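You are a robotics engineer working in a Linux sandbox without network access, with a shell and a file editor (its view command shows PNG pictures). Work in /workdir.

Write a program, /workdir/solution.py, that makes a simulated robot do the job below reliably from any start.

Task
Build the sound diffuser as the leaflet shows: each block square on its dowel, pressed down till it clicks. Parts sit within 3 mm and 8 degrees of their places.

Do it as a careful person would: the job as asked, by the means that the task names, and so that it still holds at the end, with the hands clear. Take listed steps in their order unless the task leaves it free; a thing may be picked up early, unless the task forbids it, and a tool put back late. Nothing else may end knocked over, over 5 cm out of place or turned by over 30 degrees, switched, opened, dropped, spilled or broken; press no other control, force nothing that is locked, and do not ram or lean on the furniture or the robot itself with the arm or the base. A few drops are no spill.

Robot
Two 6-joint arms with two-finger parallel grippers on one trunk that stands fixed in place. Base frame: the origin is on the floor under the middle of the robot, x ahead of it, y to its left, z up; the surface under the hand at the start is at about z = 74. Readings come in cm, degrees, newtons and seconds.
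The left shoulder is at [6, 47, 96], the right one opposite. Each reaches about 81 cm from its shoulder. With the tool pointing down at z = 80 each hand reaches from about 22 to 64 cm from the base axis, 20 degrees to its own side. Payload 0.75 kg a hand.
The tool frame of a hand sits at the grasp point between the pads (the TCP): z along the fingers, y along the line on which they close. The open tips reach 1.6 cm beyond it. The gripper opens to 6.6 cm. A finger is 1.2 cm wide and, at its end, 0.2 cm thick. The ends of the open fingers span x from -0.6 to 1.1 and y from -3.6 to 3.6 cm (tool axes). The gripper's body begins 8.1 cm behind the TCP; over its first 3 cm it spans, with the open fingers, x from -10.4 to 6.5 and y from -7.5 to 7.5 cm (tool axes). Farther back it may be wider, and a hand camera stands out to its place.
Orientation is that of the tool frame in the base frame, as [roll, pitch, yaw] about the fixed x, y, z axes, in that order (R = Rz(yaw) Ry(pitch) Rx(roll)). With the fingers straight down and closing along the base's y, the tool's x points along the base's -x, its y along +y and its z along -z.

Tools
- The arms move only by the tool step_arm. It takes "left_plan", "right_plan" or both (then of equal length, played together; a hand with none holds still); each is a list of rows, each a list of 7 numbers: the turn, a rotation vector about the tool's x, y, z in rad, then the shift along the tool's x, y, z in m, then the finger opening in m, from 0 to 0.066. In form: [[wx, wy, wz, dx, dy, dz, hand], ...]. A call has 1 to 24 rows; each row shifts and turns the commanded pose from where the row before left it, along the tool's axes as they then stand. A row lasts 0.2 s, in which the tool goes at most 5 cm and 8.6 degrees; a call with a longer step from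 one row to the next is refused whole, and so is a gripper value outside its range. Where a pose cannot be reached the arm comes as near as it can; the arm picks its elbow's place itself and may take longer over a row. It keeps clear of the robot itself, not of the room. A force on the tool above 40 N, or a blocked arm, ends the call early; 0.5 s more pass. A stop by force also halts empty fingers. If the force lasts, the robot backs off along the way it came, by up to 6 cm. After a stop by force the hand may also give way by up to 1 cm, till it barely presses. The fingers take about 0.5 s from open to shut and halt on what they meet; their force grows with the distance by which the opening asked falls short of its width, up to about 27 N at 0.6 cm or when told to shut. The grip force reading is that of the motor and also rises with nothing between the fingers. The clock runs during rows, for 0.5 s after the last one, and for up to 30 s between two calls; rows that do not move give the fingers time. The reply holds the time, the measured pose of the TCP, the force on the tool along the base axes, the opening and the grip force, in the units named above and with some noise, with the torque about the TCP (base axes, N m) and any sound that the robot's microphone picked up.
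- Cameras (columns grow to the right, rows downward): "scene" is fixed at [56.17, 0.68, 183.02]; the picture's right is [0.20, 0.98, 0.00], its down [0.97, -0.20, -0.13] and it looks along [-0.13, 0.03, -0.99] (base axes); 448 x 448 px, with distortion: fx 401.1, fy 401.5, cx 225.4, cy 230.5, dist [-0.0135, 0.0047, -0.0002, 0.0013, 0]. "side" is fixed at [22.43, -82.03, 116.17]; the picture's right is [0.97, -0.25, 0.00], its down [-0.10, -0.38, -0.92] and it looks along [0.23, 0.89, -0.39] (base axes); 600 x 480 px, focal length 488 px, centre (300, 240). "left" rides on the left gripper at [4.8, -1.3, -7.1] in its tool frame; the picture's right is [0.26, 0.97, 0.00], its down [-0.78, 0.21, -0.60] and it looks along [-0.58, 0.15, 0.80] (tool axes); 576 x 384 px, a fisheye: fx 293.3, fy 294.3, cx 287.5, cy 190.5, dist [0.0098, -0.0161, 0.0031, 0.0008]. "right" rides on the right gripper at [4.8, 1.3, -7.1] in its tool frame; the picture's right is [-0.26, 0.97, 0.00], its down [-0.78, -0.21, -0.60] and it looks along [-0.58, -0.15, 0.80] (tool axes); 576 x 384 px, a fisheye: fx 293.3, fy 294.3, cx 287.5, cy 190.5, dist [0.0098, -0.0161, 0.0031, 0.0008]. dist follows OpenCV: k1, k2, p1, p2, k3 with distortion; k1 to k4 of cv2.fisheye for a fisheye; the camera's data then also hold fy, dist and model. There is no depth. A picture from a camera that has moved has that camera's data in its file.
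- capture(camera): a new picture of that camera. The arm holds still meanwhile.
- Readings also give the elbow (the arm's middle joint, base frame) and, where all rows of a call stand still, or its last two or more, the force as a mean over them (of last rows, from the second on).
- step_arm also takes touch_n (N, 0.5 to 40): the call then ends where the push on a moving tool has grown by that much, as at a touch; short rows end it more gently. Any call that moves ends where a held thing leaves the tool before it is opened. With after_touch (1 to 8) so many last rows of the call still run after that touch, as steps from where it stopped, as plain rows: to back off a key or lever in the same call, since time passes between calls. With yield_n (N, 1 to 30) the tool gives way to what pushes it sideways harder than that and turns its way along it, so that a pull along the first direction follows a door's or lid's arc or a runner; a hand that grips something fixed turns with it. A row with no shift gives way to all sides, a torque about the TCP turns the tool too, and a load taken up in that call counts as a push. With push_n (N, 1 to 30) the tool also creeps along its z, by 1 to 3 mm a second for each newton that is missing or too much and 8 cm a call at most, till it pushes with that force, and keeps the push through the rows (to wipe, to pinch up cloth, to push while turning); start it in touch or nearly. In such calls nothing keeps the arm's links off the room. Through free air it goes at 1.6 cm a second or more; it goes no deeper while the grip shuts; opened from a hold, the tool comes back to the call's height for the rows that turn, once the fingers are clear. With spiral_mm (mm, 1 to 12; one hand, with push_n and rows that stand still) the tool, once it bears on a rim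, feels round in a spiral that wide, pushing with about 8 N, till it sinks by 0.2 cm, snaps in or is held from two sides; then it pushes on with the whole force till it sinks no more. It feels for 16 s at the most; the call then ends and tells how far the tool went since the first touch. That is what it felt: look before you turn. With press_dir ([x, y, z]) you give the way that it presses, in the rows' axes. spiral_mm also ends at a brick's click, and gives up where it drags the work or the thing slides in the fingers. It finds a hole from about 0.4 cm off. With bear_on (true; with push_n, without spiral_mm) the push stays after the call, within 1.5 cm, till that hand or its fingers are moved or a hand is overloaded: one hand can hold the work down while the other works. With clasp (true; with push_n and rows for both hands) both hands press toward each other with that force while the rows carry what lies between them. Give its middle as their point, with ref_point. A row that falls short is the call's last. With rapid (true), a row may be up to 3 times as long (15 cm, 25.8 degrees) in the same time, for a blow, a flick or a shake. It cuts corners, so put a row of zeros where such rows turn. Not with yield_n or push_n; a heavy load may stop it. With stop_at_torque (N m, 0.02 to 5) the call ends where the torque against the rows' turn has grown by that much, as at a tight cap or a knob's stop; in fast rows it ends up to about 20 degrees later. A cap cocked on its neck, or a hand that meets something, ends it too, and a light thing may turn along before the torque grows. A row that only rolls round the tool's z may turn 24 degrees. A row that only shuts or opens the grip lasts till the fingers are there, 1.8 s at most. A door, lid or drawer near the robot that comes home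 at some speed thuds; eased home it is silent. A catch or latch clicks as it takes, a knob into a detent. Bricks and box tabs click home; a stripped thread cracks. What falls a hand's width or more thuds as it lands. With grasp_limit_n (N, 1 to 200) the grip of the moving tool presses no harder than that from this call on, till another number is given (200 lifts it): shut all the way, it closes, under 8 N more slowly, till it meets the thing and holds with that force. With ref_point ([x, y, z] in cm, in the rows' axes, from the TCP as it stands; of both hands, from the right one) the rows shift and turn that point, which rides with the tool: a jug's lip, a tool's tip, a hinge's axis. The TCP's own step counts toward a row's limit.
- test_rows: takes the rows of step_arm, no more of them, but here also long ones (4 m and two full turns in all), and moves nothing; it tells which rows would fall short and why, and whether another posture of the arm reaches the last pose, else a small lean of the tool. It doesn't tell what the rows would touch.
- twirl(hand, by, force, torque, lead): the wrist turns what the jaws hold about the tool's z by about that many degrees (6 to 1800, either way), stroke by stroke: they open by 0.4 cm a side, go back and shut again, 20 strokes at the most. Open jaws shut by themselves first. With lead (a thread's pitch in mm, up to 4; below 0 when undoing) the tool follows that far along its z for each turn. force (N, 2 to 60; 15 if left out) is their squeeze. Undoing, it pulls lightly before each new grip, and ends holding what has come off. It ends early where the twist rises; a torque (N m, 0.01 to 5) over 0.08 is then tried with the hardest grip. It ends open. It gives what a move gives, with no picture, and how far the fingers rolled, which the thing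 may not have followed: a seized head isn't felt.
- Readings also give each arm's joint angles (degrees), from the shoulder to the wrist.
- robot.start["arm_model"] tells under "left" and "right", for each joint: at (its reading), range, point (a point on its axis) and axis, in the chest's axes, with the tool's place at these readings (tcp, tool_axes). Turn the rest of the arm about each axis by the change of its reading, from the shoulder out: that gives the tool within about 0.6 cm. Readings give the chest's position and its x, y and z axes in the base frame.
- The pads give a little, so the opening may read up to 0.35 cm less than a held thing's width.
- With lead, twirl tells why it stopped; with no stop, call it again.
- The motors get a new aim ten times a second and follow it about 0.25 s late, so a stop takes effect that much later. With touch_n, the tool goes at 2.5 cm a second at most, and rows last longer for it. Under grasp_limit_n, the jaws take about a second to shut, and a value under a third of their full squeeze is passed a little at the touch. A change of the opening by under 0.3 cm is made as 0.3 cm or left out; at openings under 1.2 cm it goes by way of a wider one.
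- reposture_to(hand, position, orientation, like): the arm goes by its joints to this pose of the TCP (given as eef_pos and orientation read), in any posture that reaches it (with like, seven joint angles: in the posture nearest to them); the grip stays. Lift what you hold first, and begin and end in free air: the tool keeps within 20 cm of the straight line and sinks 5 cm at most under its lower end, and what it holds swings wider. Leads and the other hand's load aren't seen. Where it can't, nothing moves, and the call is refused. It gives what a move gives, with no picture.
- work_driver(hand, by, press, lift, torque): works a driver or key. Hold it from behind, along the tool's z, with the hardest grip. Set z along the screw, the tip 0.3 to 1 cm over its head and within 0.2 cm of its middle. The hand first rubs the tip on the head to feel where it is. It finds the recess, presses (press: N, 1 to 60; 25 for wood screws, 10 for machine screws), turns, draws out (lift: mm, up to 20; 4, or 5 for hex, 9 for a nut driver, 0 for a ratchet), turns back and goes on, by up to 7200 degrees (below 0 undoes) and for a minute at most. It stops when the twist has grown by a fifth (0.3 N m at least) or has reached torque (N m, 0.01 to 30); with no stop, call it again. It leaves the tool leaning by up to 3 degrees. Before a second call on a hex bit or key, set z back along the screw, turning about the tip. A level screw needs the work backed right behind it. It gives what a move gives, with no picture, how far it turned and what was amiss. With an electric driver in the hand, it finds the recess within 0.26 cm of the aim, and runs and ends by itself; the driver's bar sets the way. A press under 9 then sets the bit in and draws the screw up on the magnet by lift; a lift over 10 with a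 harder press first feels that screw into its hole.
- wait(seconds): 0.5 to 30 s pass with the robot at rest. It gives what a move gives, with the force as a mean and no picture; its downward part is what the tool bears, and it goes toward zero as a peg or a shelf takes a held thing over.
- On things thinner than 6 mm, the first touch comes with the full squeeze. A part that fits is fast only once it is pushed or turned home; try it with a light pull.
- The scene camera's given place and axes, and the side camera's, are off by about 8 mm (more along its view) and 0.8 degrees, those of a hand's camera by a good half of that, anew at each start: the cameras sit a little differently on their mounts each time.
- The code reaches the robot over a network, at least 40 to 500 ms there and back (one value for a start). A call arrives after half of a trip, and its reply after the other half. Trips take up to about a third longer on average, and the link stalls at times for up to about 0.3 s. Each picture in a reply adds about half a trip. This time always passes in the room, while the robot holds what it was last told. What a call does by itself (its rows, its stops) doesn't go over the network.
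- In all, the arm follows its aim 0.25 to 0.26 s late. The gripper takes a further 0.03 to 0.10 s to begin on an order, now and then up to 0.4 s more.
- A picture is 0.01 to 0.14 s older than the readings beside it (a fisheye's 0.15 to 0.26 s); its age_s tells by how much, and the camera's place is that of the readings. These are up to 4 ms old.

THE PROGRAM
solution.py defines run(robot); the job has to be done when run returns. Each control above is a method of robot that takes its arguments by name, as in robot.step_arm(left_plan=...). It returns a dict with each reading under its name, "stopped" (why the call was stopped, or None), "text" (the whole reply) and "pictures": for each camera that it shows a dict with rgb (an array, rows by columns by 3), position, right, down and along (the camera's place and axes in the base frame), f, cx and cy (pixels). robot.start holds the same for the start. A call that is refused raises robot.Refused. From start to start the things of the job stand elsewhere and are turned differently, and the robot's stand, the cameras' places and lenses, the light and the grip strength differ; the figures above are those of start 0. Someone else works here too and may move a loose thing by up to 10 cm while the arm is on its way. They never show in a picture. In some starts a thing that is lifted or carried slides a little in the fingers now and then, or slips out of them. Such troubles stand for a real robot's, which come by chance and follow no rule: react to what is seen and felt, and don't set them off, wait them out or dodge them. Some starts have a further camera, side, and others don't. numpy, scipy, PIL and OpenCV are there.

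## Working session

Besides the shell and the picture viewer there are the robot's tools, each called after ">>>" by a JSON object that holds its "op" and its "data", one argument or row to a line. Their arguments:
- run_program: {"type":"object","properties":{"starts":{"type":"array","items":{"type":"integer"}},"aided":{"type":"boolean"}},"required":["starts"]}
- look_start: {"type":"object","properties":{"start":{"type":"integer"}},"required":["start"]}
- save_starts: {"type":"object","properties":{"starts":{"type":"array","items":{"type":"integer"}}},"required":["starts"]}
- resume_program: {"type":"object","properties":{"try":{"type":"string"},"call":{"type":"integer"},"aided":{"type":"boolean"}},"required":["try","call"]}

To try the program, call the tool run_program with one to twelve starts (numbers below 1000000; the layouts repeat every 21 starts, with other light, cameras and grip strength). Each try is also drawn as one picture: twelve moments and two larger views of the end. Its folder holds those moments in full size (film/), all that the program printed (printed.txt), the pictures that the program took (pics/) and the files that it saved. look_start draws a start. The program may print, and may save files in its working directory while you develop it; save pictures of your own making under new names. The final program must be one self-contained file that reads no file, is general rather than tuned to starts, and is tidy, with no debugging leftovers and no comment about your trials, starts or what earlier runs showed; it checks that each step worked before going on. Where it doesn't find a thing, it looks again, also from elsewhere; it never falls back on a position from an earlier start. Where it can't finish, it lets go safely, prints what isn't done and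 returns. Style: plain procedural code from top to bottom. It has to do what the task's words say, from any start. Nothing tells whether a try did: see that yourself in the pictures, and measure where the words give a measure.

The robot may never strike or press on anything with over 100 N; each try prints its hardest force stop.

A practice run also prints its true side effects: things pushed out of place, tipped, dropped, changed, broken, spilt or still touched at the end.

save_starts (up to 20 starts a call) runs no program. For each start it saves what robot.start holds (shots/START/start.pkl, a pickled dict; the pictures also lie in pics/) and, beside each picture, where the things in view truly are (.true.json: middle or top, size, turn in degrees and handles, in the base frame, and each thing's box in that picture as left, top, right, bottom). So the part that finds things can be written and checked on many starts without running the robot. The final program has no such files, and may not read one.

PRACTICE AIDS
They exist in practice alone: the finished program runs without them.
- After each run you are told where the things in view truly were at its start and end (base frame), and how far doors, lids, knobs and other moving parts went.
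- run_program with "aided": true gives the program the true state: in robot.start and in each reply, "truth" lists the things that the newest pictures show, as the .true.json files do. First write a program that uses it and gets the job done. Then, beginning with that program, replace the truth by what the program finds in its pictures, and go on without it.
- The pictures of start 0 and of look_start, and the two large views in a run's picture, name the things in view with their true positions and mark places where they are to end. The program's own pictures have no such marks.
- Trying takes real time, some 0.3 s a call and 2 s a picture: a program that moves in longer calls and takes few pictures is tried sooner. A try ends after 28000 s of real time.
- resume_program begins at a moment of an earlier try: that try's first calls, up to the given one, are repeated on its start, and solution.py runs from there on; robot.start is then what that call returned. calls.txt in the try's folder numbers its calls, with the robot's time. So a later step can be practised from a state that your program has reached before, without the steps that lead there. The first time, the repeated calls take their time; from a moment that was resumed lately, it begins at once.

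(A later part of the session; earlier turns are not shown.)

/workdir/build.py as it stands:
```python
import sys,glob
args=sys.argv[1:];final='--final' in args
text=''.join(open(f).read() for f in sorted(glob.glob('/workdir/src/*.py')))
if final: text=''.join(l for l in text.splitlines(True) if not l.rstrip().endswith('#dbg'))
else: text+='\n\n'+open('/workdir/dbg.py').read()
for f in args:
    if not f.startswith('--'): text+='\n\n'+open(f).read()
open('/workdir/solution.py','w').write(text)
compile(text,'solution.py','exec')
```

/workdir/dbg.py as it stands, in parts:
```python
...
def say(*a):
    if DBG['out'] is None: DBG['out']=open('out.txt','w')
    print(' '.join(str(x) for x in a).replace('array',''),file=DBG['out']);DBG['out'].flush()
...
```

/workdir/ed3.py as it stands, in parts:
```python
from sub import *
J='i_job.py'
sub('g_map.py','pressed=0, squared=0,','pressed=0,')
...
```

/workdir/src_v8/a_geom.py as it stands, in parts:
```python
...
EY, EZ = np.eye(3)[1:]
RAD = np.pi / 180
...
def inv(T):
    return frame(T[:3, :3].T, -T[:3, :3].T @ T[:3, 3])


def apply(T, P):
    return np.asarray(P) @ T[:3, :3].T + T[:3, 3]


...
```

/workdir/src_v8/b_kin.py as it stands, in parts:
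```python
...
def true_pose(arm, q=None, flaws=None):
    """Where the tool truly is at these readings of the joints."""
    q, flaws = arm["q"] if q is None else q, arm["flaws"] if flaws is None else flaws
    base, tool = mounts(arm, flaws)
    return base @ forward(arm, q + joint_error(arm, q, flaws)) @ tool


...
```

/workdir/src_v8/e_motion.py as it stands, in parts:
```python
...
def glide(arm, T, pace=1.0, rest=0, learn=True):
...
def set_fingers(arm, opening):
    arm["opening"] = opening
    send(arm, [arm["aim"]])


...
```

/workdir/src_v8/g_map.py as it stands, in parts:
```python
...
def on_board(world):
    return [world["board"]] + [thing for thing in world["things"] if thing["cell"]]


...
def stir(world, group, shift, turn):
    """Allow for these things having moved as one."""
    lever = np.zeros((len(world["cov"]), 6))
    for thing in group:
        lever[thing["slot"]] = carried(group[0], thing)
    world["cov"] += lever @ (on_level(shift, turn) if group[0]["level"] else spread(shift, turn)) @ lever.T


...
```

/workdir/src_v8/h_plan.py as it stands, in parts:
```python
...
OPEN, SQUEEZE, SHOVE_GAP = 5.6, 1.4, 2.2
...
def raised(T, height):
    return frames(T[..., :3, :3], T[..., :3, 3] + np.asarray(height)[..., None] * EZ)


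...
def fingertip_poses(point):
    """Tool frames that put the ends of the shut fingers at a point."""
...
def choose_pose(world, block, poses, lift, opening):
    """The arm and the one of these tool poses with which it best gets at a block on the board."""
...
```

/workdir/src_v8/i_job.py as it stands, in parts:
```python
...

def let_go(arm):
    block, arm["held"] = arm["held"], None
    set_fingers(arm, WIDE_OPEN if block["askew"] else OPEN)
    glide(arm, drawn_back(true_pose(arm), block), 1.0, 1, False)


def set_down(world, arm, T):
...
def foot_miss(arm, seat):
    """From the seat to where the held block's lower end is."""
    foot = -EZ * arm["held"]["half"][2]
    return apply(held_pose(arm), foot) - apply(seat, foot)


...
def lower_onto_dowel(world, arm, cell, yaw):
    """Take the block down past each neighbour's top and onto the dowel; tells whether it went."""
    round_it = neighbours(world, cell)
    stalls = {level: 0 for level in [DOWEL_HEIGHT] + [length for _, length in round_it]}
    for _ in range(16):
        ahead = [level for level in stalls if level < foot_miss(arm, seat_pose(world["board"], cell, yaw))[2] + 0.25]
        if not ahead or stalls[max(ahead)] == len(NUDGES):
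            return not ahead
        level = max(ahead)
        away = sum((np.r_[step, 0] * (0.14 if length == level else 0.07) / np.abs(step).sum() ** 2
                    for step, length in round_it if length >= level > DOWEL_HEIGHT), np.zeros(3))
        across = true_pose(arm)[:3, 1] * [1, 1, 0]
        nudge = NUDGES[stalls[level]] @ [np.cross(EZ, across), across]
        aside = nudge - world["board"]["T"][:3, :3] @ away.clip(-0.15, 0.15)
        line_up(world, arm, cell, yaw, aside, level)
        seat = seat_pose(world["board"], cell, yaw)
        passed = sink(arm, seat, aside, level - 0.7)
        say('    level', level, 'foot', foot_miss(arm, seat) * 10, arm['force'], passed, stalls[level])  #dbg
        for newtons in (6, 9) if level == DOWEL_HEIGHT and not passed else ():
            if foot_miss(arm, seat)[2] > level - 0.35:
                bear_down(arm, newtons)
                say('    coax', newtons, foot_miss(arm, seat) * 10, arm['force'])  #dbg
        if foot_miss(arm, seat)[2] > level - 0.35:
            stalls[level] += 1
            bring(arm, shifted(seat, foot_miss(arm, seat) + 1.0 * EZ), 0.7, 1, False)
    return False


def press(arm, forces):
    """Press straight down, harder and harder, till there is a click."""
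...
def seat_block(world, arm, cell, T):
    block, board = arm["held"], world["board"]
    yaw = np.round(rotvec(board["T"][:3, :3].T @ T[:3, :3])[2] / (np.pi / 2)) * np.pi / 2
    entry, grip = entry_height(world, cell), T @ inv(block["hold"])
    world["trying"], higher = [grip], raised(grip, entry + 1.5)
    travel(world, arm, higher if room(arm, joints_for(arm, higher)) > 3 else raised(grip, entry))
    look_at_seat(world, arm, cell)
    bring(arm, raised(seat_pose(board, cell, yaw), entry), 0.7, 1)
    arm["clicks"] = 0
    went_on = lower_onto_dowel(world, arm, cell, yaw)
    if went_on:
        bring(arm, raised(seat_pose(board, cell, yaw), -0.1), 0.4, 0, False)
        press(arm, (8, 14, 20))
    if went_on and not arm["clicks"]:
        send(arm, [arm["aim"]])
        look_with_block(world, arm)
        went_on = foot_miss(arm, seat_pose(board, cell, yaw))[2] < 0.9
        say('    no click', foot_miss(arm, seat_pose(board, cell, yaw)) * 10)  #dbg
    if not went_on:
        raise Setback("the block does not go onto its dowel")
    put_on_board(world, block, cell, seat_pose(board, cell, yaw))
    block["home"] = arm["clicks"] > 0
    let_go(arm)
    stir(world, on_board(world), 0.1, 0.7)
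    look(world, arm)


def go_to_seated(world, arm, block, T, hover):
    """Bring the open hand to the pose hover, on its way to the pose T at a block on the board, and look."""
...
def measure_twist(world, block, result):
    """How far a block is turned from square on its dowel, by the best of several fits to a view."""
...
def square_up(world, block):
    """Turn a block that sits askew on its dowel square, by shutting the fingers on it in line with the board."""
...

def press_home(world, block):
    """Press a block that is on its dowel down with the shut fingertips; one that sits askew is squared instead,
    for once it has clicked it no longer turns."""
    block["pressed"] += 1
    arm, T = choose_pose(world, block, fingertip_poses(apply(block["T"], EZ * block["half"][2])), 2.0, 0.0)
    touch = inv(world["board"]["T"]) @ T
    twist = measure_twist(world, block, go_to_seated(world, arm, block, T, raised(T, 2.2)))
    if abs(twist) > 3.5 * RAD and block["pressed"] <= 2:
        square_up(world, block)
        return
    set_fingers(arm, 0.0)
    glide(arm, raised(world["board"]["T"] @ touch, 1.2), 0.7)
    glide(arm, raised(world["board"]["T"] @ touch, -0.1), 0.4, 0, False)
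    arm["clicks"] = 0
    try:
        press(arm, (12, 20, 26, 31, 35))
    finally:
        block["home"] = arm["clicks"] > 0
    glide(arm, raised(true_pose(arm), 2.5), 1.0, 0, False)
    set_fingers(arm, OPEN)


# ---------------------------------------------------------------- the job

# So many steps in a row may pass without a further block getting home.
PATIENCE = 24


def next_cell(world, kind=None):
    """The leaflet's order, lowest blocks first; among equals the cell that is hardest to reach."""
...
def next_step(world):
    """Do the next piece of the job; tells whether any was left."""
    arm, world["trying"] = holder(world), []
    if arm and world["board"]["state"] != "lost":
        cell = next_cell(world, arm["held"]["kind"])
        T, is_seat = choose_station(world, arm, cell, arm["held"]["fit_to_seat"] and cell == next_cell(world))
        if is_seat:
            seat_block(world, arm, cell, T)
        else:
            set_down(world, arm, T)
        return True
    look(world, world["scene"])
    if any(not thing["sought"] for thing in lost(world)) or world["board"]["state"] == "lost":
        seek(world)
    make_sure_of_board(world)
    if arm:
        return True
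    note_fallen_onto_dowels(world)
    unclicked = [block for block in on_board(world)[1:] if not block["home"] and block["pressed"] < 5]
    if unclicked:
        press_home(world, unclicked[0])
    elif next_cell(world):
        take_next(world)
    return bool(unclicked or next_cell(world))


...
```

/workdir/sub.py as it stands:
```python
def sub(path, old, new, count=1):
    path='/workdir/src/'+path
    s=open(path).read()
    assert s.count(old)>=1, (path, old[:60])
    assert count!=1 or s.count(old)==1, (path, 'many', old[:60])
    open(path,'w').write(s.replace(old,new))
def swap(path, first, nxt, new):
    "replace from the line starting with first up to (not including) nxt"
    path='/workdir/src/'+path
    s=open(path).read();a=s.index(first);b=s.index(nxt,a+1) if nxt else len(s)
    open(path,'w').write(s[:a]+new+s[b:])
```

```bash
cd /workdir && sed -n 314,362p runs/025_start226/out.txt | cut -c1-220; echo; ls runs/025_start226 | head -20; grep -n "heard" runs/025_start226/out.txt | cut -c1-160 | head -40; cat dbg.py
```

```text
  FETCH (3, 3) orange [ 40.41 -20.14  76.  ] [-0.98  0.18 -0.  ] cost 2.6 right grip [ 0.45 -0.    2.2 ] [-0.82  0.   -0.57] [ 0.57 -0.   -0.82] onward 0.1 clock 336.7
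      travel left [ 26.  50. 105.] k 2 len 67 risk 0.0 fault 0.00 goal [ -8.22 -29.77 120.38   0.12  90.3   -6.26]
      travel right [ 38.25 -19.74  81.2 ] k 2 len 54 risk 0.0 fault 0.00 goal [ 55.37  24.46 117.19 -60.13  40.01 -68.67]
      [65] right known 16 right 6 vague [] wrong [] sup 335/360
    hover miss [ 2.3  2.5 -0.3 -0.1 -0.   0.2] moved [-0.5  0.4  0.   0.   0.   0.1]
    grip miss [0.1 1.5 0.  0.5 0.1 0.2] [-1.7 -2.9  1.1]
        held 22/80 1893.0 715.0 [ 0.2  0.   0.1  0.1 -0.1 -0.1] 0.14
        held 31/79 1949.0 314.0 [-5.4 -1.4  4.6 -0.7 -0.6 -0.7] 0.31
        held 57/69 1891.0 9.0 [-11.9  -0.2  14.3  -0.2   1.1  -0. ] 0.74
        held 57/69 1889.0 8.0 [-11.9  -0.2  14.8  -0.2   2.    0. ] 0.73
        held 57/68 1884.0 8.0 [-11.8  -0.2  15.2  -0.2   2.8   0. ] 0.74
        held 58/68 1883.0 7.0 [-11.8  -0.2  15.5  -0.2   3.5   0. ] 0.75
        held 32/81 1945.0 633.0 [-1.3 -2.1 -0.6 -1.2 -0.  -1.1] 0.26
        held 88/89 1872.0 0.0 [-12.4  -0.3  15.1   0.   -4.6   0.3] 0.89
      [66] right known 15 right 6 vague [0] wrong [] sup 211/238
    hold change [-12.4  -0.6  15.1  -0.   -4.6   0.1] True ((89.0, 88.0), 1872.0, 0.0) width 3.87
    station 0 [37.26 -4.38 77.7 ] cost 1.7 seat [ inf  inf 1.68 1.68]
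      travel right [37.27 -6.61 85.32] k 2 len 43 risk 0.0 fault 0.00 goal [  39.07   29.12  106.7    76.92   40.61 -118.02]
        held 85/89 1886.0 0.0 [-0.3 -0.3  0.3 -0.1 -1.4  0.1] 0.89
      [67] right known 15 right 8 vague [] wrong [] sup 256/273
    hold change [-0.3 -0.   0.3 -0.1 -1.4 -0.1] True ((89.0, 85.0), 1886.0, 0.0) width 3.87
        held 87/89 1878.0 0.0 [-0.  -0.2  0.3 -0.1  0.3  0. ] 0.91
      [68] right known 15 right 7 vague [] wrong [] sup 256/285
    hold change [-0.   0.1  0.3 -0.   0.3 -0.1] True ((89.0, 87.0), 1878.0, 0.0) width 3.87
    line up 2.5 [-1.37 -1.42  0.  ] read [ 0.33  0.13 30.55] seen [ 0.3  -1.56 29.02] turn [ 0.5 -0.1  0.3] [ 0.  -0.1  1.9]
    level 2.5 foot [-3.73 -2.7  15.04] [-2.6 -2.2  0.5] True 0
        held 88/89 1890.0 0.0 [ 0.2 -0.3 -0.3 -0.   0.  -0. ] 0.93
      [69] right known 15 right 6 vague [] wrong [] sup 210/246
    hold change [ 0.2 -0.1 -0.3  0.1  0.  -0.1] True ((89.0, 88.0), 1890.0, 0.0) width 3.87
    line up 1.3 [0. 0. 0.] read [-3.73 -2.7  15.04] seen [-3.38 -3.32 15.07] turn [ 0.3 -0.4 -0.1] [-2.6 -2.2  0.5]
        held 88/89 1885.0 0.0 [-0.1 -0.3  0.1 -0.   0.   0. ] 0.93
      [70] right known 15 right 7 vague [] wrong [] sup 221/259
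    hold change [-0.1  0.   0.1 -0.   0.   0.1] True ((89.0, 88.0), 1885.0, 0.0) width 3.87
    line up 1.3 [0. 0. 0.] read [-2.85 -1.51 18.74] seen [-1.4  -1.31 19.73] turn [ 0.2 -0.3 -0. ] [-0.1  0.  -2.6]
    level 1.3 foot [-0.95 -1.57  2.79] [-3.3 -2.6  1.6] True 0
    press 8 z 80.05 [ 2.2  2.8 12.9] 0
    press 14 z 80.07 [ 2.   2.2 17.8] 0
    press 20 z 80.06 [ 2.6  4.1 22.8] 0
        held 81/90 1900.0 0.0 [-1.1 -0.3 -1.1 -0.2 -3.9  0.2] 0.83
      [71] right known 15 right 4 vague [0] wrong [] sup 144/193
    hold change [-1.1 -0.  -1.1 -0.2 -3.9  0.1] True ((90.0, 81.0), 1900.0, 0.0) width 3.87
    no click [0.53 0.93 2.09]
      [72] right known 16 right 10 vague [6, 14] wrong [] sup 386/444
      [73] scene known 16 right 13 vague [] wrong [] sup 198/208
      travel right [37.85 -4.33 84.  ] k 2 len 35 risk 0.0 fault 0.00 goal [53.77 44.09 64.81 -2.69 73.11 52.32]
      [74] right known 16 right 9 vague [] wrong [] sup 456/487
    twist -1.1 [1.   0.99 1.   0.99 0.99 0.89 0.99 0.12 0.16]
      ['heard: snap']
    press 12 z 81.99 [ 1.9  0.7 18.1] 0

calls.txt
film
film.png
k000.jpg
k001.jpg
k002.jpg
k003.jpg
k004.jpg
k005.jpg
k006.jpg
k007.jpg
k008.jpg
k009.jpg
k010.jpg
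k011.jpg
k012.jpg
k013.jpg
k014.jpg
k015.jpg
k016.jpg
120:      ['heard: snap']
144:      ['heard: snap']
185:      ['heard: snap']
209:      ['heard: snap']
242:      ['heard: snap']
277:      ['heard: snap']
310:      ['heard: snap']
361:      ['heard: snap']
467:      ['heard: snap']
507:      ['heard: snap']
558:      ['heard: snap']
658:      ['heard: snap']
696:      ['heard: snap']
814:      ['heard: snap']
872:      ['heard: snap']
import pickle, time, os
np.set_printoptions(precision=2,suppress=True,linewidth=250,legacy='1.25')
DBG={'out':None,'log':[],'t0':time.time(),'n':0}
def say(*a):
    if DBG['out'] is None: DBG['out']=open('out.txt','w')
    print(' '.join(str(x) for x in a).replace('array',''),file=DBG['out']);DBG['out'].flush()
def dump(**k):
    with open('log.pkl','ab') as f: pickle.dump(k,f)
def deg(g): return np.r_[g[:3]*10,g[3:]/RAD].round(1)
def report(world,source,result):
    view=result['view'];n=DBG['n'];DBG['n']+=1;s=1.5
    im=cv2.resize(view['pic']['rgb'][...,::-1],None,fx=s,fy=s,interpolation=cv2.INTER_CUBIC)
    for k in cv2.findContours(view['mask'],cv2.RETR_LIST,cv2.CHAIN_APPROX_NONE)[0]: cv2.polylines(im,[np.int32((k+.5)*s)],True,(255,120,0),1)
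    for e,col in ((view.get('edges'),(0,255,0)),(view.get('held',[None]*4)[3],(255,255,0))):
        if e:
            for uv,g,ok in zip(*e): cv2.circle(im,tuple(np.int32(((uv+.5)*s-.5)*16)),18,col if ok else (0,0,255),-1,cv2.LINE_AA,4)
    cv2.putText(im,str(n),(5,20),0,.7,(255,255,255),2);cv2.imwrite('k%03d.jpg'%n,im,[1,85])
    t=view.get('tally');msg=''
    if t: msg='sup %d/%d'%(t[1][:,1].sum(),t[1][:,0].sum())
    say('      [%d] %s known %d right %d vague %s wrong %s %s'%(n,source['name'],len(known(world)),len(result['right']),result['vague'],result['wrong'],msg))
    cp=lambda d:{k:v for k,v in d.items() if k!='robot'}
    dump(what='look',n=n,source=source['name'],rig=view['rig'],mount=view['mount'],truth=DBG.get('truth'),things=[cp(t) for t in world['things']],arm=cp(source),leaflet=world['leaflet'])
def snapshot(world,source=None,pic=None,what='before'):
    import zlib
    w={k:v for k,v in world.items() if k not in('robot','ground','arms','busy','views')}
    w['arms']=[{k:v for k,v in a.items() if k!='robot'} for a in world['arms']]
    w['ground']=zlib.compress(np.int8(world['ground']*30).tobytes(),1);w['busy']=world['busy'] and world['busy']['name'];w['nviews']=len(world['views'])
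    dump(what=what,n=DBG['n'],world=w,source=source and source['name'],pic=pic and {k:v for k,v in pic.items() if k!='rgb'},clock=DBG.get('clock'))
```

```bash
cd /workdir && sed -n 1,12p runs/025_start226/calls.txt; grep -n " 3[5-8][0-9]\.[0-9]" runs/025_start226/calls.txt | head -60
```

```text
1 3.6 s step_arm
2 6.2 s step_arm
3 6.2 s capture
4 12.5 s step_arm
5 12.6 s capture
6 14.8 s step_arm
7 14.9 s capture
8 17.9 s step_arm
9 18.0 s capture
10 20.4 s step_arm
11 20.5 s capture
12 25.8 s step_arm
269:269 351.3 s step_arm
270:270 352.3 s step_arm
271:271 353.1 s step_arm
272:272 354.9 s step_arm
273:273 354.9 s capture
274:274 361.1 s step_arm
275:275 361.2 s capture
276:276 362.9 s step_arm
277:277 363.7 s step_arm
278:278 364.5 s step_arm
279:279 365.3 s step_arm
280:280 365.3 s capture
281:281 366.6 s step_arm
282:282 367.4 s step_arm
283:283 368.3 s step_arm
284:284 369.1 s step_arm
285:285 369.2 s capture
286:286 370.9 s step_arm
287:287 371.0 s capture
288:288 372.3 s step_arm
289:289 373.0 s step_arm
290:290 373.8 s step_arm
291:291 374.6 s step_arm
292:292 375.4 s step_arm
293:293 376.4 s step_arm
294:294 377.6 s step_arm
295:295 378.8 s step_arm
296:296 380.0 s step_arm
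297:297 381.0 s step_arm
298:298 381.8 s step_arm
299:299 381.8 s capture
300:300 383.3 s step_arm
301:301 385.1 s step_arm
302:302 385.1 s capture
303:303 385.9 s capture
```

```bash
cd /workdir && python3 - <<'EOF'
from sub import sub, swap
swap('i_job.py', 'def press_home(world, block):', '# ---------------------------------------------------------------- the job', '''def press_home(world, block):
    """Press a block that is on its dowel down with the shut fingertips; one that sits askew is squared instead,
    for once it has clicked it no longer turns."""
    arm, T = choose_pose(world, block, fingertip_poses(apply(block["T"], EZ * block["half"][2])), 2.0, 0.0)
    touch = inv(world["board"]["T"]) @ T
    twist = measure_twist(world, block, go_to_seated(world, arm, block, T, raised(T, 2.2)))
    if abs(twist) > 3.5 * RAD and block["pressed"] <= 2:
        square_up(world, block)
        return
    set_fingers(arm, 0.0)
    glide(arm, raised(world["board"]["T"] @ touch, 1.2), 0.7)
    glide(arm, raised(world["board"]["T"] @ touch, -0.1), 0.4, 0, False)
    press(arm, (12, 20, 26, 31, 35))
    glide(arm, raised(true_pose(arm), 2.5), 1.0, 0, False)
    set_fingers(arm, OPEN)


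def make_fast(world, block):
    """One more try at a block that has not clicked yet; a click at any moment of it counts."""
    block["pressed"] += 1
    for arm in world["arms"]:
        arm["clicks"] = 0
    try:
        press_home(world, block)
    finally:
        block["home"] = any(arm["clicks"] for arm in world["arms"])


''')
sub('i_job.py', '''        press_home(world, unclicked[0])''', '''        make_fast(world, unclicked[0])''')
sub('i_job.py', '''                say('    coax', newtons, foot_miss(arm, seat) * 10, arm['force'])  #dbg
''', '''                say('    coax', newtons, foot_miss(arm, seat) * 10, arm['force'])  #dbg
        if arm["clicks"]:
            return True
''')
sub('i_job.py', '''    block["home"] = arm["clicks"] > 0
    let_go(arm)
    stir(world, on_board(world), 0.1, 0.7)
''', '''    try:
        let_go(arm)
    finally:
        block["home"] = arm["clicks"] > 0
    stir(world, on_board(world), 0.1, 0.7)
''')
EOF
for d in runs/019_* runs/022_* runs/025_*; do echo -n "$(basename $d):$(grep -c 'heard: snap' $d/out.txt) "; done; echo; cat runs/02[25]_*/out.txt | grep heard | sort | uniq -c
```

```text
019_start200:15 019_start201:15 019_start202:15 019_start203:15 019_start204:15 019_start205:15 019_start206:15 019_start207:15 019_start208:15 019_start209:15 019_start210:15 019_start211:15 022_start212:7 022_start213:15 022_start214:15 022_start215:2 022_start216:15 022_start217:15 022_start218:15 022_start219:15 022_start220:15 022_start221:15 022_start222:15 022_start223:15 025_start224:15 025_start225:15 025_start226:15 025_start227:15 025_start228:15 025_start229:15 025_start230:15 025_start231:15 025_start232:15 025_start233:15 025_start234:15 025_start235:15 
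    339       ['heard: snap']
```

```bash
cd /workdir && sed -n 725,800p runs/025_start225/out.txt | grep -v "^        held" | cut -c1-210; echo ------; sed -n 55,100p runs/025_start235/out.txt | grep -v "^        held" | cut -c1-210; echo -----; sed -n 650,690p runs/025_start235/out.txt | grep -v "^        held" | cut -c1-210
```

```text
      [158] left known 15 right 9 vague [0] wrong [] sup 253/266
    hold change [ 0.  -0.  -0.1  0.  -0.   0. ] True ((68.0, 60.0), 2299.0, 11.0) width 3.91
    line up 1.3 [0. 0. 0.] read [-0.84 -0.97 18.57] seen [-1.05 -0.92 18.27] turn [ 0.1  0.1 -0.3] [ 5.5 -5.  -0.5]
    level 1.3 foot [-0.1  -0.22  4.8 ] [ 1.4 -1.9  0.7] True 0
      ['heard: snap']
    press 8 z 83.67 [-4.2  3.2  9.3] 1
      [159] left known 16 right 10 vague [] wrong [] sup 387/419
      [160] scene known 16 right 9 vague [] wrong [] sup 112/117
  FETCH (2, 0) brown [ 68.18 -18.95  76.  ] [-0.75  0.66 -0.  ] cost inf left grip [0.35 0.   0.8 ] [ 0.  0. -1.] [-1.  0. -0.] onward 0.3 clock 1236.0
  FETCH (2, 0) brown [ 68.18 -18.95  76.  ] [-0.75  0.66 -0.  ] cost inf left grip [0.35 0.   0.8 ] [ 0.  0. -1.] [-1.  0. -0.] onward 0.3 clock 1236.0
  HAUL [ 68.18 -18.95  76.  ] [-0.75  0.66 -0.  ] cost 5.8 ('right', 'grip', ([-0.93,  0.41,  0.97]), ([ 0.74, -0.36, -0.57]), ([ 0.31,  0.93, -0.18]), 6.6)
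      travel left [ 26.  50. 105.] k 2 len 64 risk 0.0 fault 0.00 goal [ -8.68 -30.07 120.7   -0.05  89.6  -11.53]
      travel right [ 66.39 -19.96  81.73] k 2 len 72 risk 1.1 fault 0.00 goal [ 32.54  55.11  58.27 -44.04  42.07 -87.17]
      [161] right known 16 right 1 vague [] wrong [] sup 140/140
    hover miss [ 2.3 -2.8  4.3  0.2 -0.5  0.2] moved [-1.1 -1.   0.   0.  -0.   0.1]
    grip miss [ 1.1 -1.6  0.5 -0.1 -0.2 -0.1] [-5.1 -4.   2.3]
      [162] right known 15 right 0 vague [] wrong [] sup 0/0
    hold change [0. 0. 0. 0. 0. 0.] False (0, 0, 0) width 3.91
    station 148 [ 41. -15.  76.] cost 7.6 seat [inf inf inf inf]
      travel right [ 40.   -14.33  80.  ] k 2 len 43 risk 9.3 fault 0.00 goal [ 60.22  34.04 105.56 -64.76  46.22 -35.26]
      STOP ['clock: 1260.9', "right joints allow a turn about the tool's z of: [240.0, -110.0]", 'stopped in row 6 (right hand): the held thing left the tool; the commanded pose is now the measured one']
SETBACK the right arm was stopped 1260.9
      [163] scene known 15 right 13 vague [] wrong [] sup 140/146
  SEEK ['brown']
      travel right [ 26. -50. 105.] k 2 len 56 risk 0.0 fault 0.00 goal [ -8.39 -29.63 120.52  -0.23  90.51 -12.09]
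        try brown [(1.0, 179, ([ 62.32, -19.63,  76.  ]), False)]
      [164] scene known 16 right 14 vague [] wrong [] sup 161/168
  holes [(([ 62.31, -19.63,  76.  ]), 0.0)]
      travel right [ 49.1  -12.04  83.33] k 2 len 62 risk 0.0 fault 0.00 goal [ 45.04  33.38  92.92 -35.11  28.94  25.16]
      [165] right known 16 right 4 vague [0] wrong [] sup 83/103
  FETCH (2, 0) brown [ 62.35 -19.62  76.  ] [-0.97  0.26 -0.  ] cost 5.5 right grip [ 0.32 -0.    0.81] [-0.71  0.   -0.71] [ 0.71 -0.   -0.71] onward 0.3 clock 1278.7
      travel right [ 61.56 -19.41  81.2 ] k 2 len 34 risk 0.0 fault 0.00 goal [ 37.38  49.69  71.91 -57.14  42.98 -93.28]
      [166] right known 16 right 1 vague [] wrong [] sup 102/109
    hover miss [-1.5  1.5  6.2  0.2 -0.3  0.2] moved [-1.4 -0.2  0.  -0.   0.   0.2]
    grip miss [ 1.3  1.   2.   0.1 -0.2  0.2] [-4.5 -3.1  3. ]
      [167] right known 15 right 0 vague [] wrong [] sup 0/0
    hold change [ 0.1  0.7  0.2 -0.2  0.4 -0.1] True ((72.0, 69.0), 4850.0, 60.0) width 3.91
    station 61 [32.  0. 79.] cost 5.0 seat [inf inf inf inf]
      travel right [32.01 -0.06 82.93] k 2 len 65 risk 0.0 fault 0.00 goal [  48.1    36.15   94.91   63.87   43.54 -110.43]
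      [168] right known 15 right 4 vague [0, 5] wrong [] sup 132/172
    hold change [-0.1 -0.   0.2  0.3 -0.5 -0.1] True ((72.0, 71.0), 4856.0, 27.0) width 3.91
    set down miss [-0.6  0.2 -0.6  0.1 -0.   0.3] [-2.5 -4.   4.1]
      [169] right known 16 right 9 vague [0, 5] wrong [] sup 272/302
      [170] scene known 16 right 10 vague [] wrong [] sup 92/97
  FETCH (2, 0) brown [32.07 -0.01 79.  ] [ 0. -0.  1.] cost 0.3 left grip [0.35 0.   3.6 ] [ 0.  0. -1.] [-1.  0. -0.] onward 0.3 clock 1307.7
      travel right [ 26. -50. 105.] k 2 len 67 risk 0.0 fault 0.00 goal [ -8.36 -29.82 120.71  -0.31  90.32 -12.21]
      travel left [32.16 -0.35 87.2 ] k 2 len 70 risk 0.1 fault 0.00 goal [ 61.82  42.71  60.74  -0.55  76.38 -14.7 ]
      [171] left known 16 right 11 vague [] wrong [] sup 343/373
    hover miss [ 3.3 -1.9  4.3 -0.6  0.2  0.3] moved [ 0.1 -0.8 -0.  -0.   0.   0.3]
    grip miss [ 1.6  1.5 -0.9 -0.1  0.4  0.4] [ 0.2 -0.6  1.5]
      [172] left known 15 right 10 vague [] wrong [] sup 227/242
    hold change [-0.  -2.  -0.2  0.4  0.2  0.2] True ((86.0, 83.0), 2334.0, 3.0) width 3.91
    station 0 [42.1  11.79 80.2 ] cost 0.0 seat [0. 3. 3. 0.]
      travel left [42.55 11.84 96.72] k 2 len 33 risk 0.0 fault 0.00 goal [44.64 31.51 62.1  -0.84 86.9  53.02]
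      [173] left known 15 right 11 vague [] wrong [] sup 167/173
    hold change [-0.1  0.   0.1 -0.  -0.1 -0.1] True ((86.0, 82.0), 2329.0, 1.0) width 3.91
      [174] left known 15 right 11 vague [] wrong [] sup 171/175
    hold change [ 0.   0.  -0.1 -0.   0.   0.1] True ((86.0, 80.0), 2331.0, 3.0) width 3.91
    line up 10.0 [-0.41  0.28 -0.  ] read [  0.62   0.08 107.08] seen [  0.67   0.28 106.53] turn [-0.1  0.1  0.2] [ 2.3 -0.9  0.5]
    level 10.0 foot [-0.54  0.89 91.99] [-0.8  0.3  0. ] True 0
      [175] left known 15 right 11 vague [] wrong [] sup 171/175
    hold change [-0.   0.   0.   0.   0.  -0.1] True ((86.0, 83.0), 2331.0, 1.0) width 3.91
------
      [17] left known 16 right 5 vague [] wrong [] sup 294/314
      [18] scene known 16 right 10 vague [] wrong [] sup 228/254
  FETCH (2, 3) cream [32.49  7.17 75.25] [-0. -0.  1.] cost 3.3 left grip [ 0.01 -0.    0.87] [-0.41  0.   -0.91] [ 0.91 -0.   -0.41] onward 3.2 clock 96.0
      travel left [32.49  7.18 79.7 ] k 2 len 31 risk 1.3 fault 0.00 goal [ 46.48  34.59  95.47  34.68  47.02 -99.86]
      [19] left known 16 right 6 vague [] wrong [] sup 284/301
    hover miss [-0.1 -7.   4.1 -0.7  0.2 -0.3] moved [-0.2 -0.6 -0.  -0.   0.  -0.4]
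      [20] left known 16 right 7 vague [] wrong [] sup 281/290
    hover miss [-1.4 -0.6 -1.  -0.   0.5  0.1] moved [-0.3 -0.6 -0.  -0.   0.  -0.4]
    grip miss [-0.9  1.8 -3.4  0.3  0.3  0.1] [-1.4  1.9  2.6]
      [21] left known 15 right 5 vague [] wrong [] sup 179/191
    hold change [-1.5  2.3 -0.3 -0.4 -0.1  0.1] True ((75.0, 75.0), 1535.0, 0.0) width 3.94
    station 0 [46.49  1.31 76.45] cost 3.2 seat [ inf 3.18 3.19  inf]
      travel left [46.47  1.3  81.7 ] k 2 len 28 risk 0.3 fault 0.00 goal [ 42.8   50.12  60.34  23.66  53.01 -59.15]
      [22] left known 15 right 6 vague [] wrong [] sup 219/232
    hold change [ 4.3 -0.1  9.8 -0.  -2.  -0.1] True ((77.0, 76.0), 1459.0, 1.0) width 3.92
SETBACK the block has slid in the fingers 114.9
    station 0 [46.49  1.32 76.45] cost 0.1 seat [ inf 0.14 0.19  inf]
      travel left [46.48  1.25 82.76] k 2 len 2 risk 0.0 fault 0.00 goal [ 43.27  50.    57.94  21.04  56.31 -56.63]
      [23] left known 15 right 6 vague [] wrong [] sup 223/235
    hold change [-0.1  0.   0.2 -0.  -0.1 -0. ] True ((77.0, 75.0), 1454.0, 1.0) width 3.92
      STOP ['clock: 120.7', "left joints allow a turn about the tool's z of: [110.0, -230.0]", 'stopped in row 1 (left hand): the held thing left the tool; the commanded pose is now the measured one']
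SETBACK the left arm was stopped 120.7
      [24] scene known 15 right 8 vague [0] wrong [] sup 169/188
  SEEK ['cream']
      travel left [ 26.  50. 105.] k 2 len 71 risk 0.0 fault 0.00 goal [ -8.81 -30.04 120.36   2.23  88.45 -11.23]
      [25] scene known 15 right 15 vague [] wrong [] sup 345/372
      travel left [42.85  0.26 87.2 ] k 2 len 68 risk 0.0 fault 0.00 goal [41.81 37.74 79.8  50.97 41.56 69.15]
        try cream [(0.36, 309, ([46.86,  2.96, 75.25]), True)]
          rival 0.95 385 [46.06  2.87 77.19] [ 0.16 -0.44 -0.88]
          rival 0.74 383 [46.03  2.92 77.29] [-0.23  0.6   0.76]
          rival 0.62 383 [46.13  2.91 77.57] [ 0.4  -0.36 -0.84]
          rival 0.61 381 [46.02  2.95 77.52] [ 0.38 -0.62 -0.69]
          rival 0.46 380 [46.13  2.85 77.77] [-0.47 -0.47 -0.75]
          rival 0.52 378 [46.01  3.   78.16] [-0.62 -0.28 -0.74]
          rival 0.48 377 [46.15  3.   77.72] [-0.11 -0.55  0.83]
          rival 0.56 375 [45.91  3.   78.24] [-0.19 -0.25  0.95]
        tilted cream 0.95 3
      [26] left known 16 right 9 vague [] wrong [] sup 441/469
  FETCH (2, 3) cream [46.06  2.87 77.19] [-0.16  0.44  0.88] cost 5.2 left grip [-0.   -0.01  1.07] [ 0.    0.41 -0.91] [-0.   -0.91 -0.41] onward 3.2 clock 137.6
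      travel left [45.88  3.33 82.43] k 2 len 20 risk 0.6 fault 0.00 goal [ 47.05  56.31  43.24   3.96  75.26 154.22]
      [27] left known 16 right 11 vague [] wrong [] sup 483/500
-----
    level 1.3 foot [ 0.22 -0.09  5.54] [-6.1  3.   0.3] True 0
    press 8 z 85.07 [ 3.6 -1.8 11.6] 0
      ['heard: snap']
    press 14 z 84.97 [ 4.6 -3.7 14.3] 1
      [158] left known 16 right 3 vague [] wrong [] sup 117/117
      [159] scene known 16 right 13 vague [] wrong [] sup 155/164
  FETCH (1, 1) brown [58.2  28.78 76.  ] [-0.92  0.4   0.  ] cost 4.9 left grip [ 0.58 -0.    4.61] [-0.91  0.   -0.42] [ 0.42 -0.   -0.91] onward 0.4 clock 1019.6
      travel left [53.97 30.61 81.2 ] k 2 len 63 risk 0.9 fault 0.00 goal [ 17.72  29.45 101.67   8.97  23.22 166.22]
      [160] left known 16 right 5 vague [] wrong [] sup 202/216
    hover miss [-2.3 -0.5 -6.4  0.3  0.3 -0.1] moved [-0.3 -0.6  0.  -0.  -0.   0.3]
    grip miss [-1.2  1.5 -2.9  0.6  0.3 -0.4] [-1.4  0.8  2.1]
      [161] left known 15 right 3 vague [] wrong [] sup 109/119
    hold change [-0.9  1.1  0.2 -0.1 -0.3 -0.5] True ((58.0, 58.0), 2786.0, 1.0) width 3.92
    station 0 [50.43 10.05 80.2 ] cost 3.5 seat [ inf 3.48  inf  inf]
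      travel left [50.4  10.94 97.47] k 2 len 70 risk 0.0 fault 0.00 goal [  21.74   30.62   84.43   75.9    59.13 -108.25]
      STOP ['clock: 1040.7', "left joints allow a turn about the tool's z of: [340.0, -10.0]", 'stopped in row 2 (left hand): the held thing left the tool; the commanded pose is now the measured one']
SETBACK the left arm was stopped 1040.7
      [162] scene known 15 right 14 vague [] wrong [] sup 182/188
  SEEK ['brown']
      travel left [ 26.  50. 105.] k 2 len 67 risk 0.1 fault 0.00 goal [ -9.   -29.7  120.25   2.16  88.59 -11.22]
        try brown [(0.97, 230, ([58.65, 28.71, 76.  ]), False)]
      [163] scene known 16 right 15 vague [] wrong [] sup 212/218
  holes [(([58.65, 28.71, 76.  ]), 0.0)]
      travel left [50.44 33.58 83.8 ] k 2 len 59 risk 0.0 fault 0.00 goal [   8.42   20.57  126.5   124.91   22.66 -135.87]
      [164] left known 16 right 6 vague [0, 10] wrong [] sup 183/218
  FETCH (1, 1) brown [58.67 28.67 76.  ] [-0.93  0.36 -0.  ] cost 5.2 left grip [ 0.58 -0.    4.61] [-0.91  0.   -0.42] [ 0.42 -0.   -0.91] onward 0.4 clock 1056.0
      travel left [54.37 30.34 81.2 ] k 2 len 54 risk 0.1 fault 0.00 goal [ 18.3   30.23 100.54   6.19  23.24 171.37]
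      [165] left known 16 right 4 vague [] wrong [] sup 171/182
    hover miss [ 0.8 -0.4  5.3 -0.1 -0.7  0.3] moved [-0.8 -0.5  0.  -0.   0.   0. ]
    grip miss [ 0.   0.4  0.2 -0.1 -0.3  0. ] [-0.2  0.1  1.4]
      [166] left known 15 right 3 vague [0] wrong [] sup 89/108
    hold change [-1.5  0.2  0.7  0.2 -0.6 -0.5] True ((57.0, 57.0), 2831.0, 0.0) width 3.92
    station 0 [50.43 10.06 80.2 ] cost 3.6 seat [ inf 3.56  inf  inf]
      travel left [50.41 10.68 97.6 ] k 2 len 70 risk 0.0 fault 0.00 goal [  21.88   30.83   84.12   76.5    59.25 -108.74]
      [167] left known 15 right 0 vague [] wrong [] sup 0/0
    hold change [ 0.   0.1  0.7 -0.1 -0.3  0.2] True ((57.0, 57.0), 2793.0, 2.0) width 3.92
      [168] left known 15 right 1 vague [] wrong [] sup 6/7
```

View /workdir/runs/025_start226/film.png

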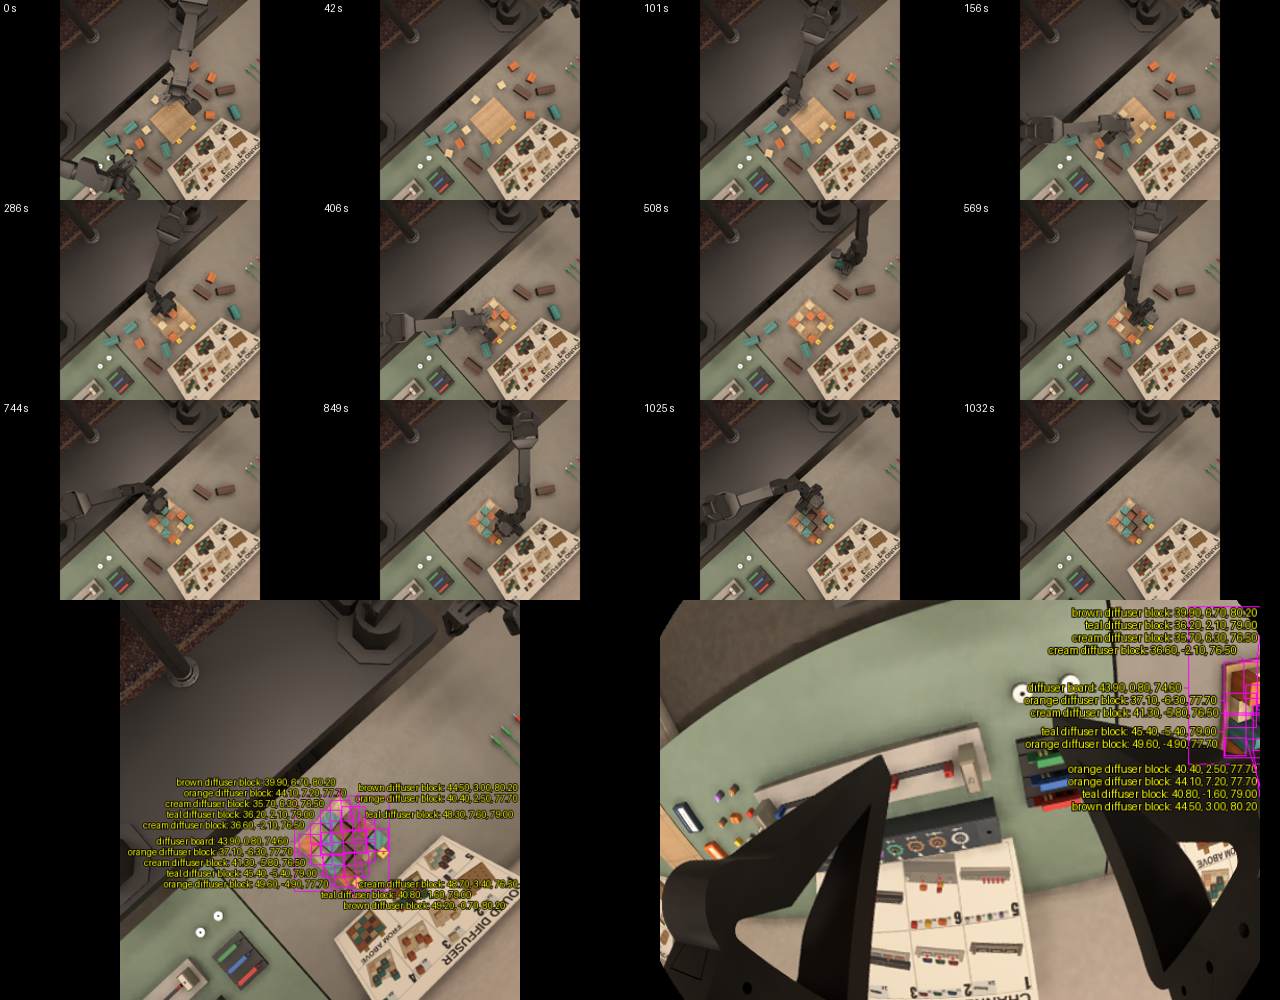

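```bash
cd /workdir && rm -rf src_v8 && cp -r src src_v8 && python3 build.py --final && python3 lint.py && grep -n "dbg\|DBG\|say(\|truth\|open(" solution.py; python3 -c "import ast;ast.parse(open('solution.py').read())"; sed -n '/^def lower_onto_dowel/,/^def go_to_seated/p' solution.py; tail -22 solution.py
```

```text
2271 lines
def lower_onto_dowel(world, arm, cell, yaw):
    """Take the block down past each neighbour's top and onto the dowel; tells whether it went."""
    round_it = neighbours(world, cell)
    stalls = {level: 0 for level in [DOWEL_HEIGHT] + [length for _, length in round_it]}
    for _ in range(16):
        ahead = [level for level in stalls if level < foot_miss(arm, seat_pose(world["board"], cell, yaw))[2] + 0.25]
        if not ahead or stalls[max(ahead)] == len(NUDGES):
            return not ahead
        level = max(ahead)
        away = sum((np.r_[step, 0] * (0.14 if length == level else 0.07) / np.abs(step).sum() ** 2
                    for step, length in round_it if length >= level > DOWEL_HEIGHT), np.zeros(3))
        across = true_pose(arm)[:3, 1] * [1, 1, 0]
        nudge = NUDGES[stalls[level]] @ [np.cross(EZ, across), across]
        aside = nudge - world["board"]["T"][:3, :3] @ away.clip(-0.15, 0.15)
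        line_up(world, arm, cell, yaw, aside, level)
        seat = seat_pose(world["board"], cell, yaw)
        passed = sink(arm, seat, aside, level - 0.7)
        for newtons in (6, 9) if level == DOWEL_HEIGHT and not passed else ():
            if foot_miss(arm, seat)[2] > level - 0.35:
                bear_down(arm, newtons)
        if arm["clicks"]:
            return True
        if foot_miss(arm, seat)[2] > level - 0.35:
            stalls[level] += 1
            bring(arm, shifted(seat, foot_miss(arm, seat) + 1.0 * EZ), 0.7, 1, False)
    return False


def press(arm, forces):
    """Press straight down, harder and harder, till there is a click."""
    for newtons in forces:
        if arm["clicks"]:
            break
        bear_down(arm, newtons)
    ease_off(arm)


def seat_block(world, arm, cell, T):
    block, board = arm["held"], world["board"]
    yaw = np.round(rotvec(board["T"][:3, :3].T @ T[:3, :3])[2] / (np.pi / 2)) * np.pi / 2
    entry, grip = entry_height(world, cell), T @ inv(block["hold"])
    world["trying"], higher = [grip], raised(grip, entry + 1.5)
    travel(world, arm, higher if room(arm, joints_for(arm, higher)) > 3 else raised(grip, entry))
    look_at_seat(world, arm, cell)
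    bring(arm, raised(seat_pose(board, cell, yaw), entry), 0.7, 1)
    arm["clicks"] = 0
    went_on = lower_onto_dowel(world, arm, cell, yaw)
    if went_on:
        bring(arm, raised(seat_pose(board, cell, yaw), -0.1), 0.4, 0, False)
        press(arm, (8, 14, 20))
    if went_on and not arm["clicks"]:
        send(arm, [arm["aim"]])
        look_with_block(world, arm)
        went_on = foot_miss(arm, seat_pose(board, cell, yaw))[2] < 0.9
    if not went_on:
        raise Setback("the block does not go onto its dowel")
    put_on_board(world, block, cell, seat_pose(board, cell, yaw))
    try:
        let_go(arm)
    finally:
        block["home"] = arm["clicks"] > 0
    stir(world, on_board(world), 0.1, 0.7)
    look(world, arm)


def go_to_seated(world, arm, block, T, hover):
    return None


def blocks_home(world):
    return [thing["cell"] for thing in world["things"] if thing["home"]]


def run(robot):
    world = make_world(robot)
    surveyed = any(attempt(first_survey, world) for _ in range(3))
    fruitless = 0
    while surveyed and fruitless < PATIENCE:
        before = len(blocks_home(world))
        if attempt(next_step, world) is False:
            break
        fruitless = 0 if len(blocks_home(world)) > before else fruitless + 1
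    for step in (put_away, put_away, lay_down, park, park, park):
        attempt(step, world)
    missing = [cell for cell in CELLS if cell not in blocks_home(world)]
    for row, column in missing:
        print("not done: the %s block in row %d, column %d" % (PLAN[row][column], row + 1, column + 1))
    print("last setback: %s" % world["trouble"] if missing else "all blocks have clicked home")
```

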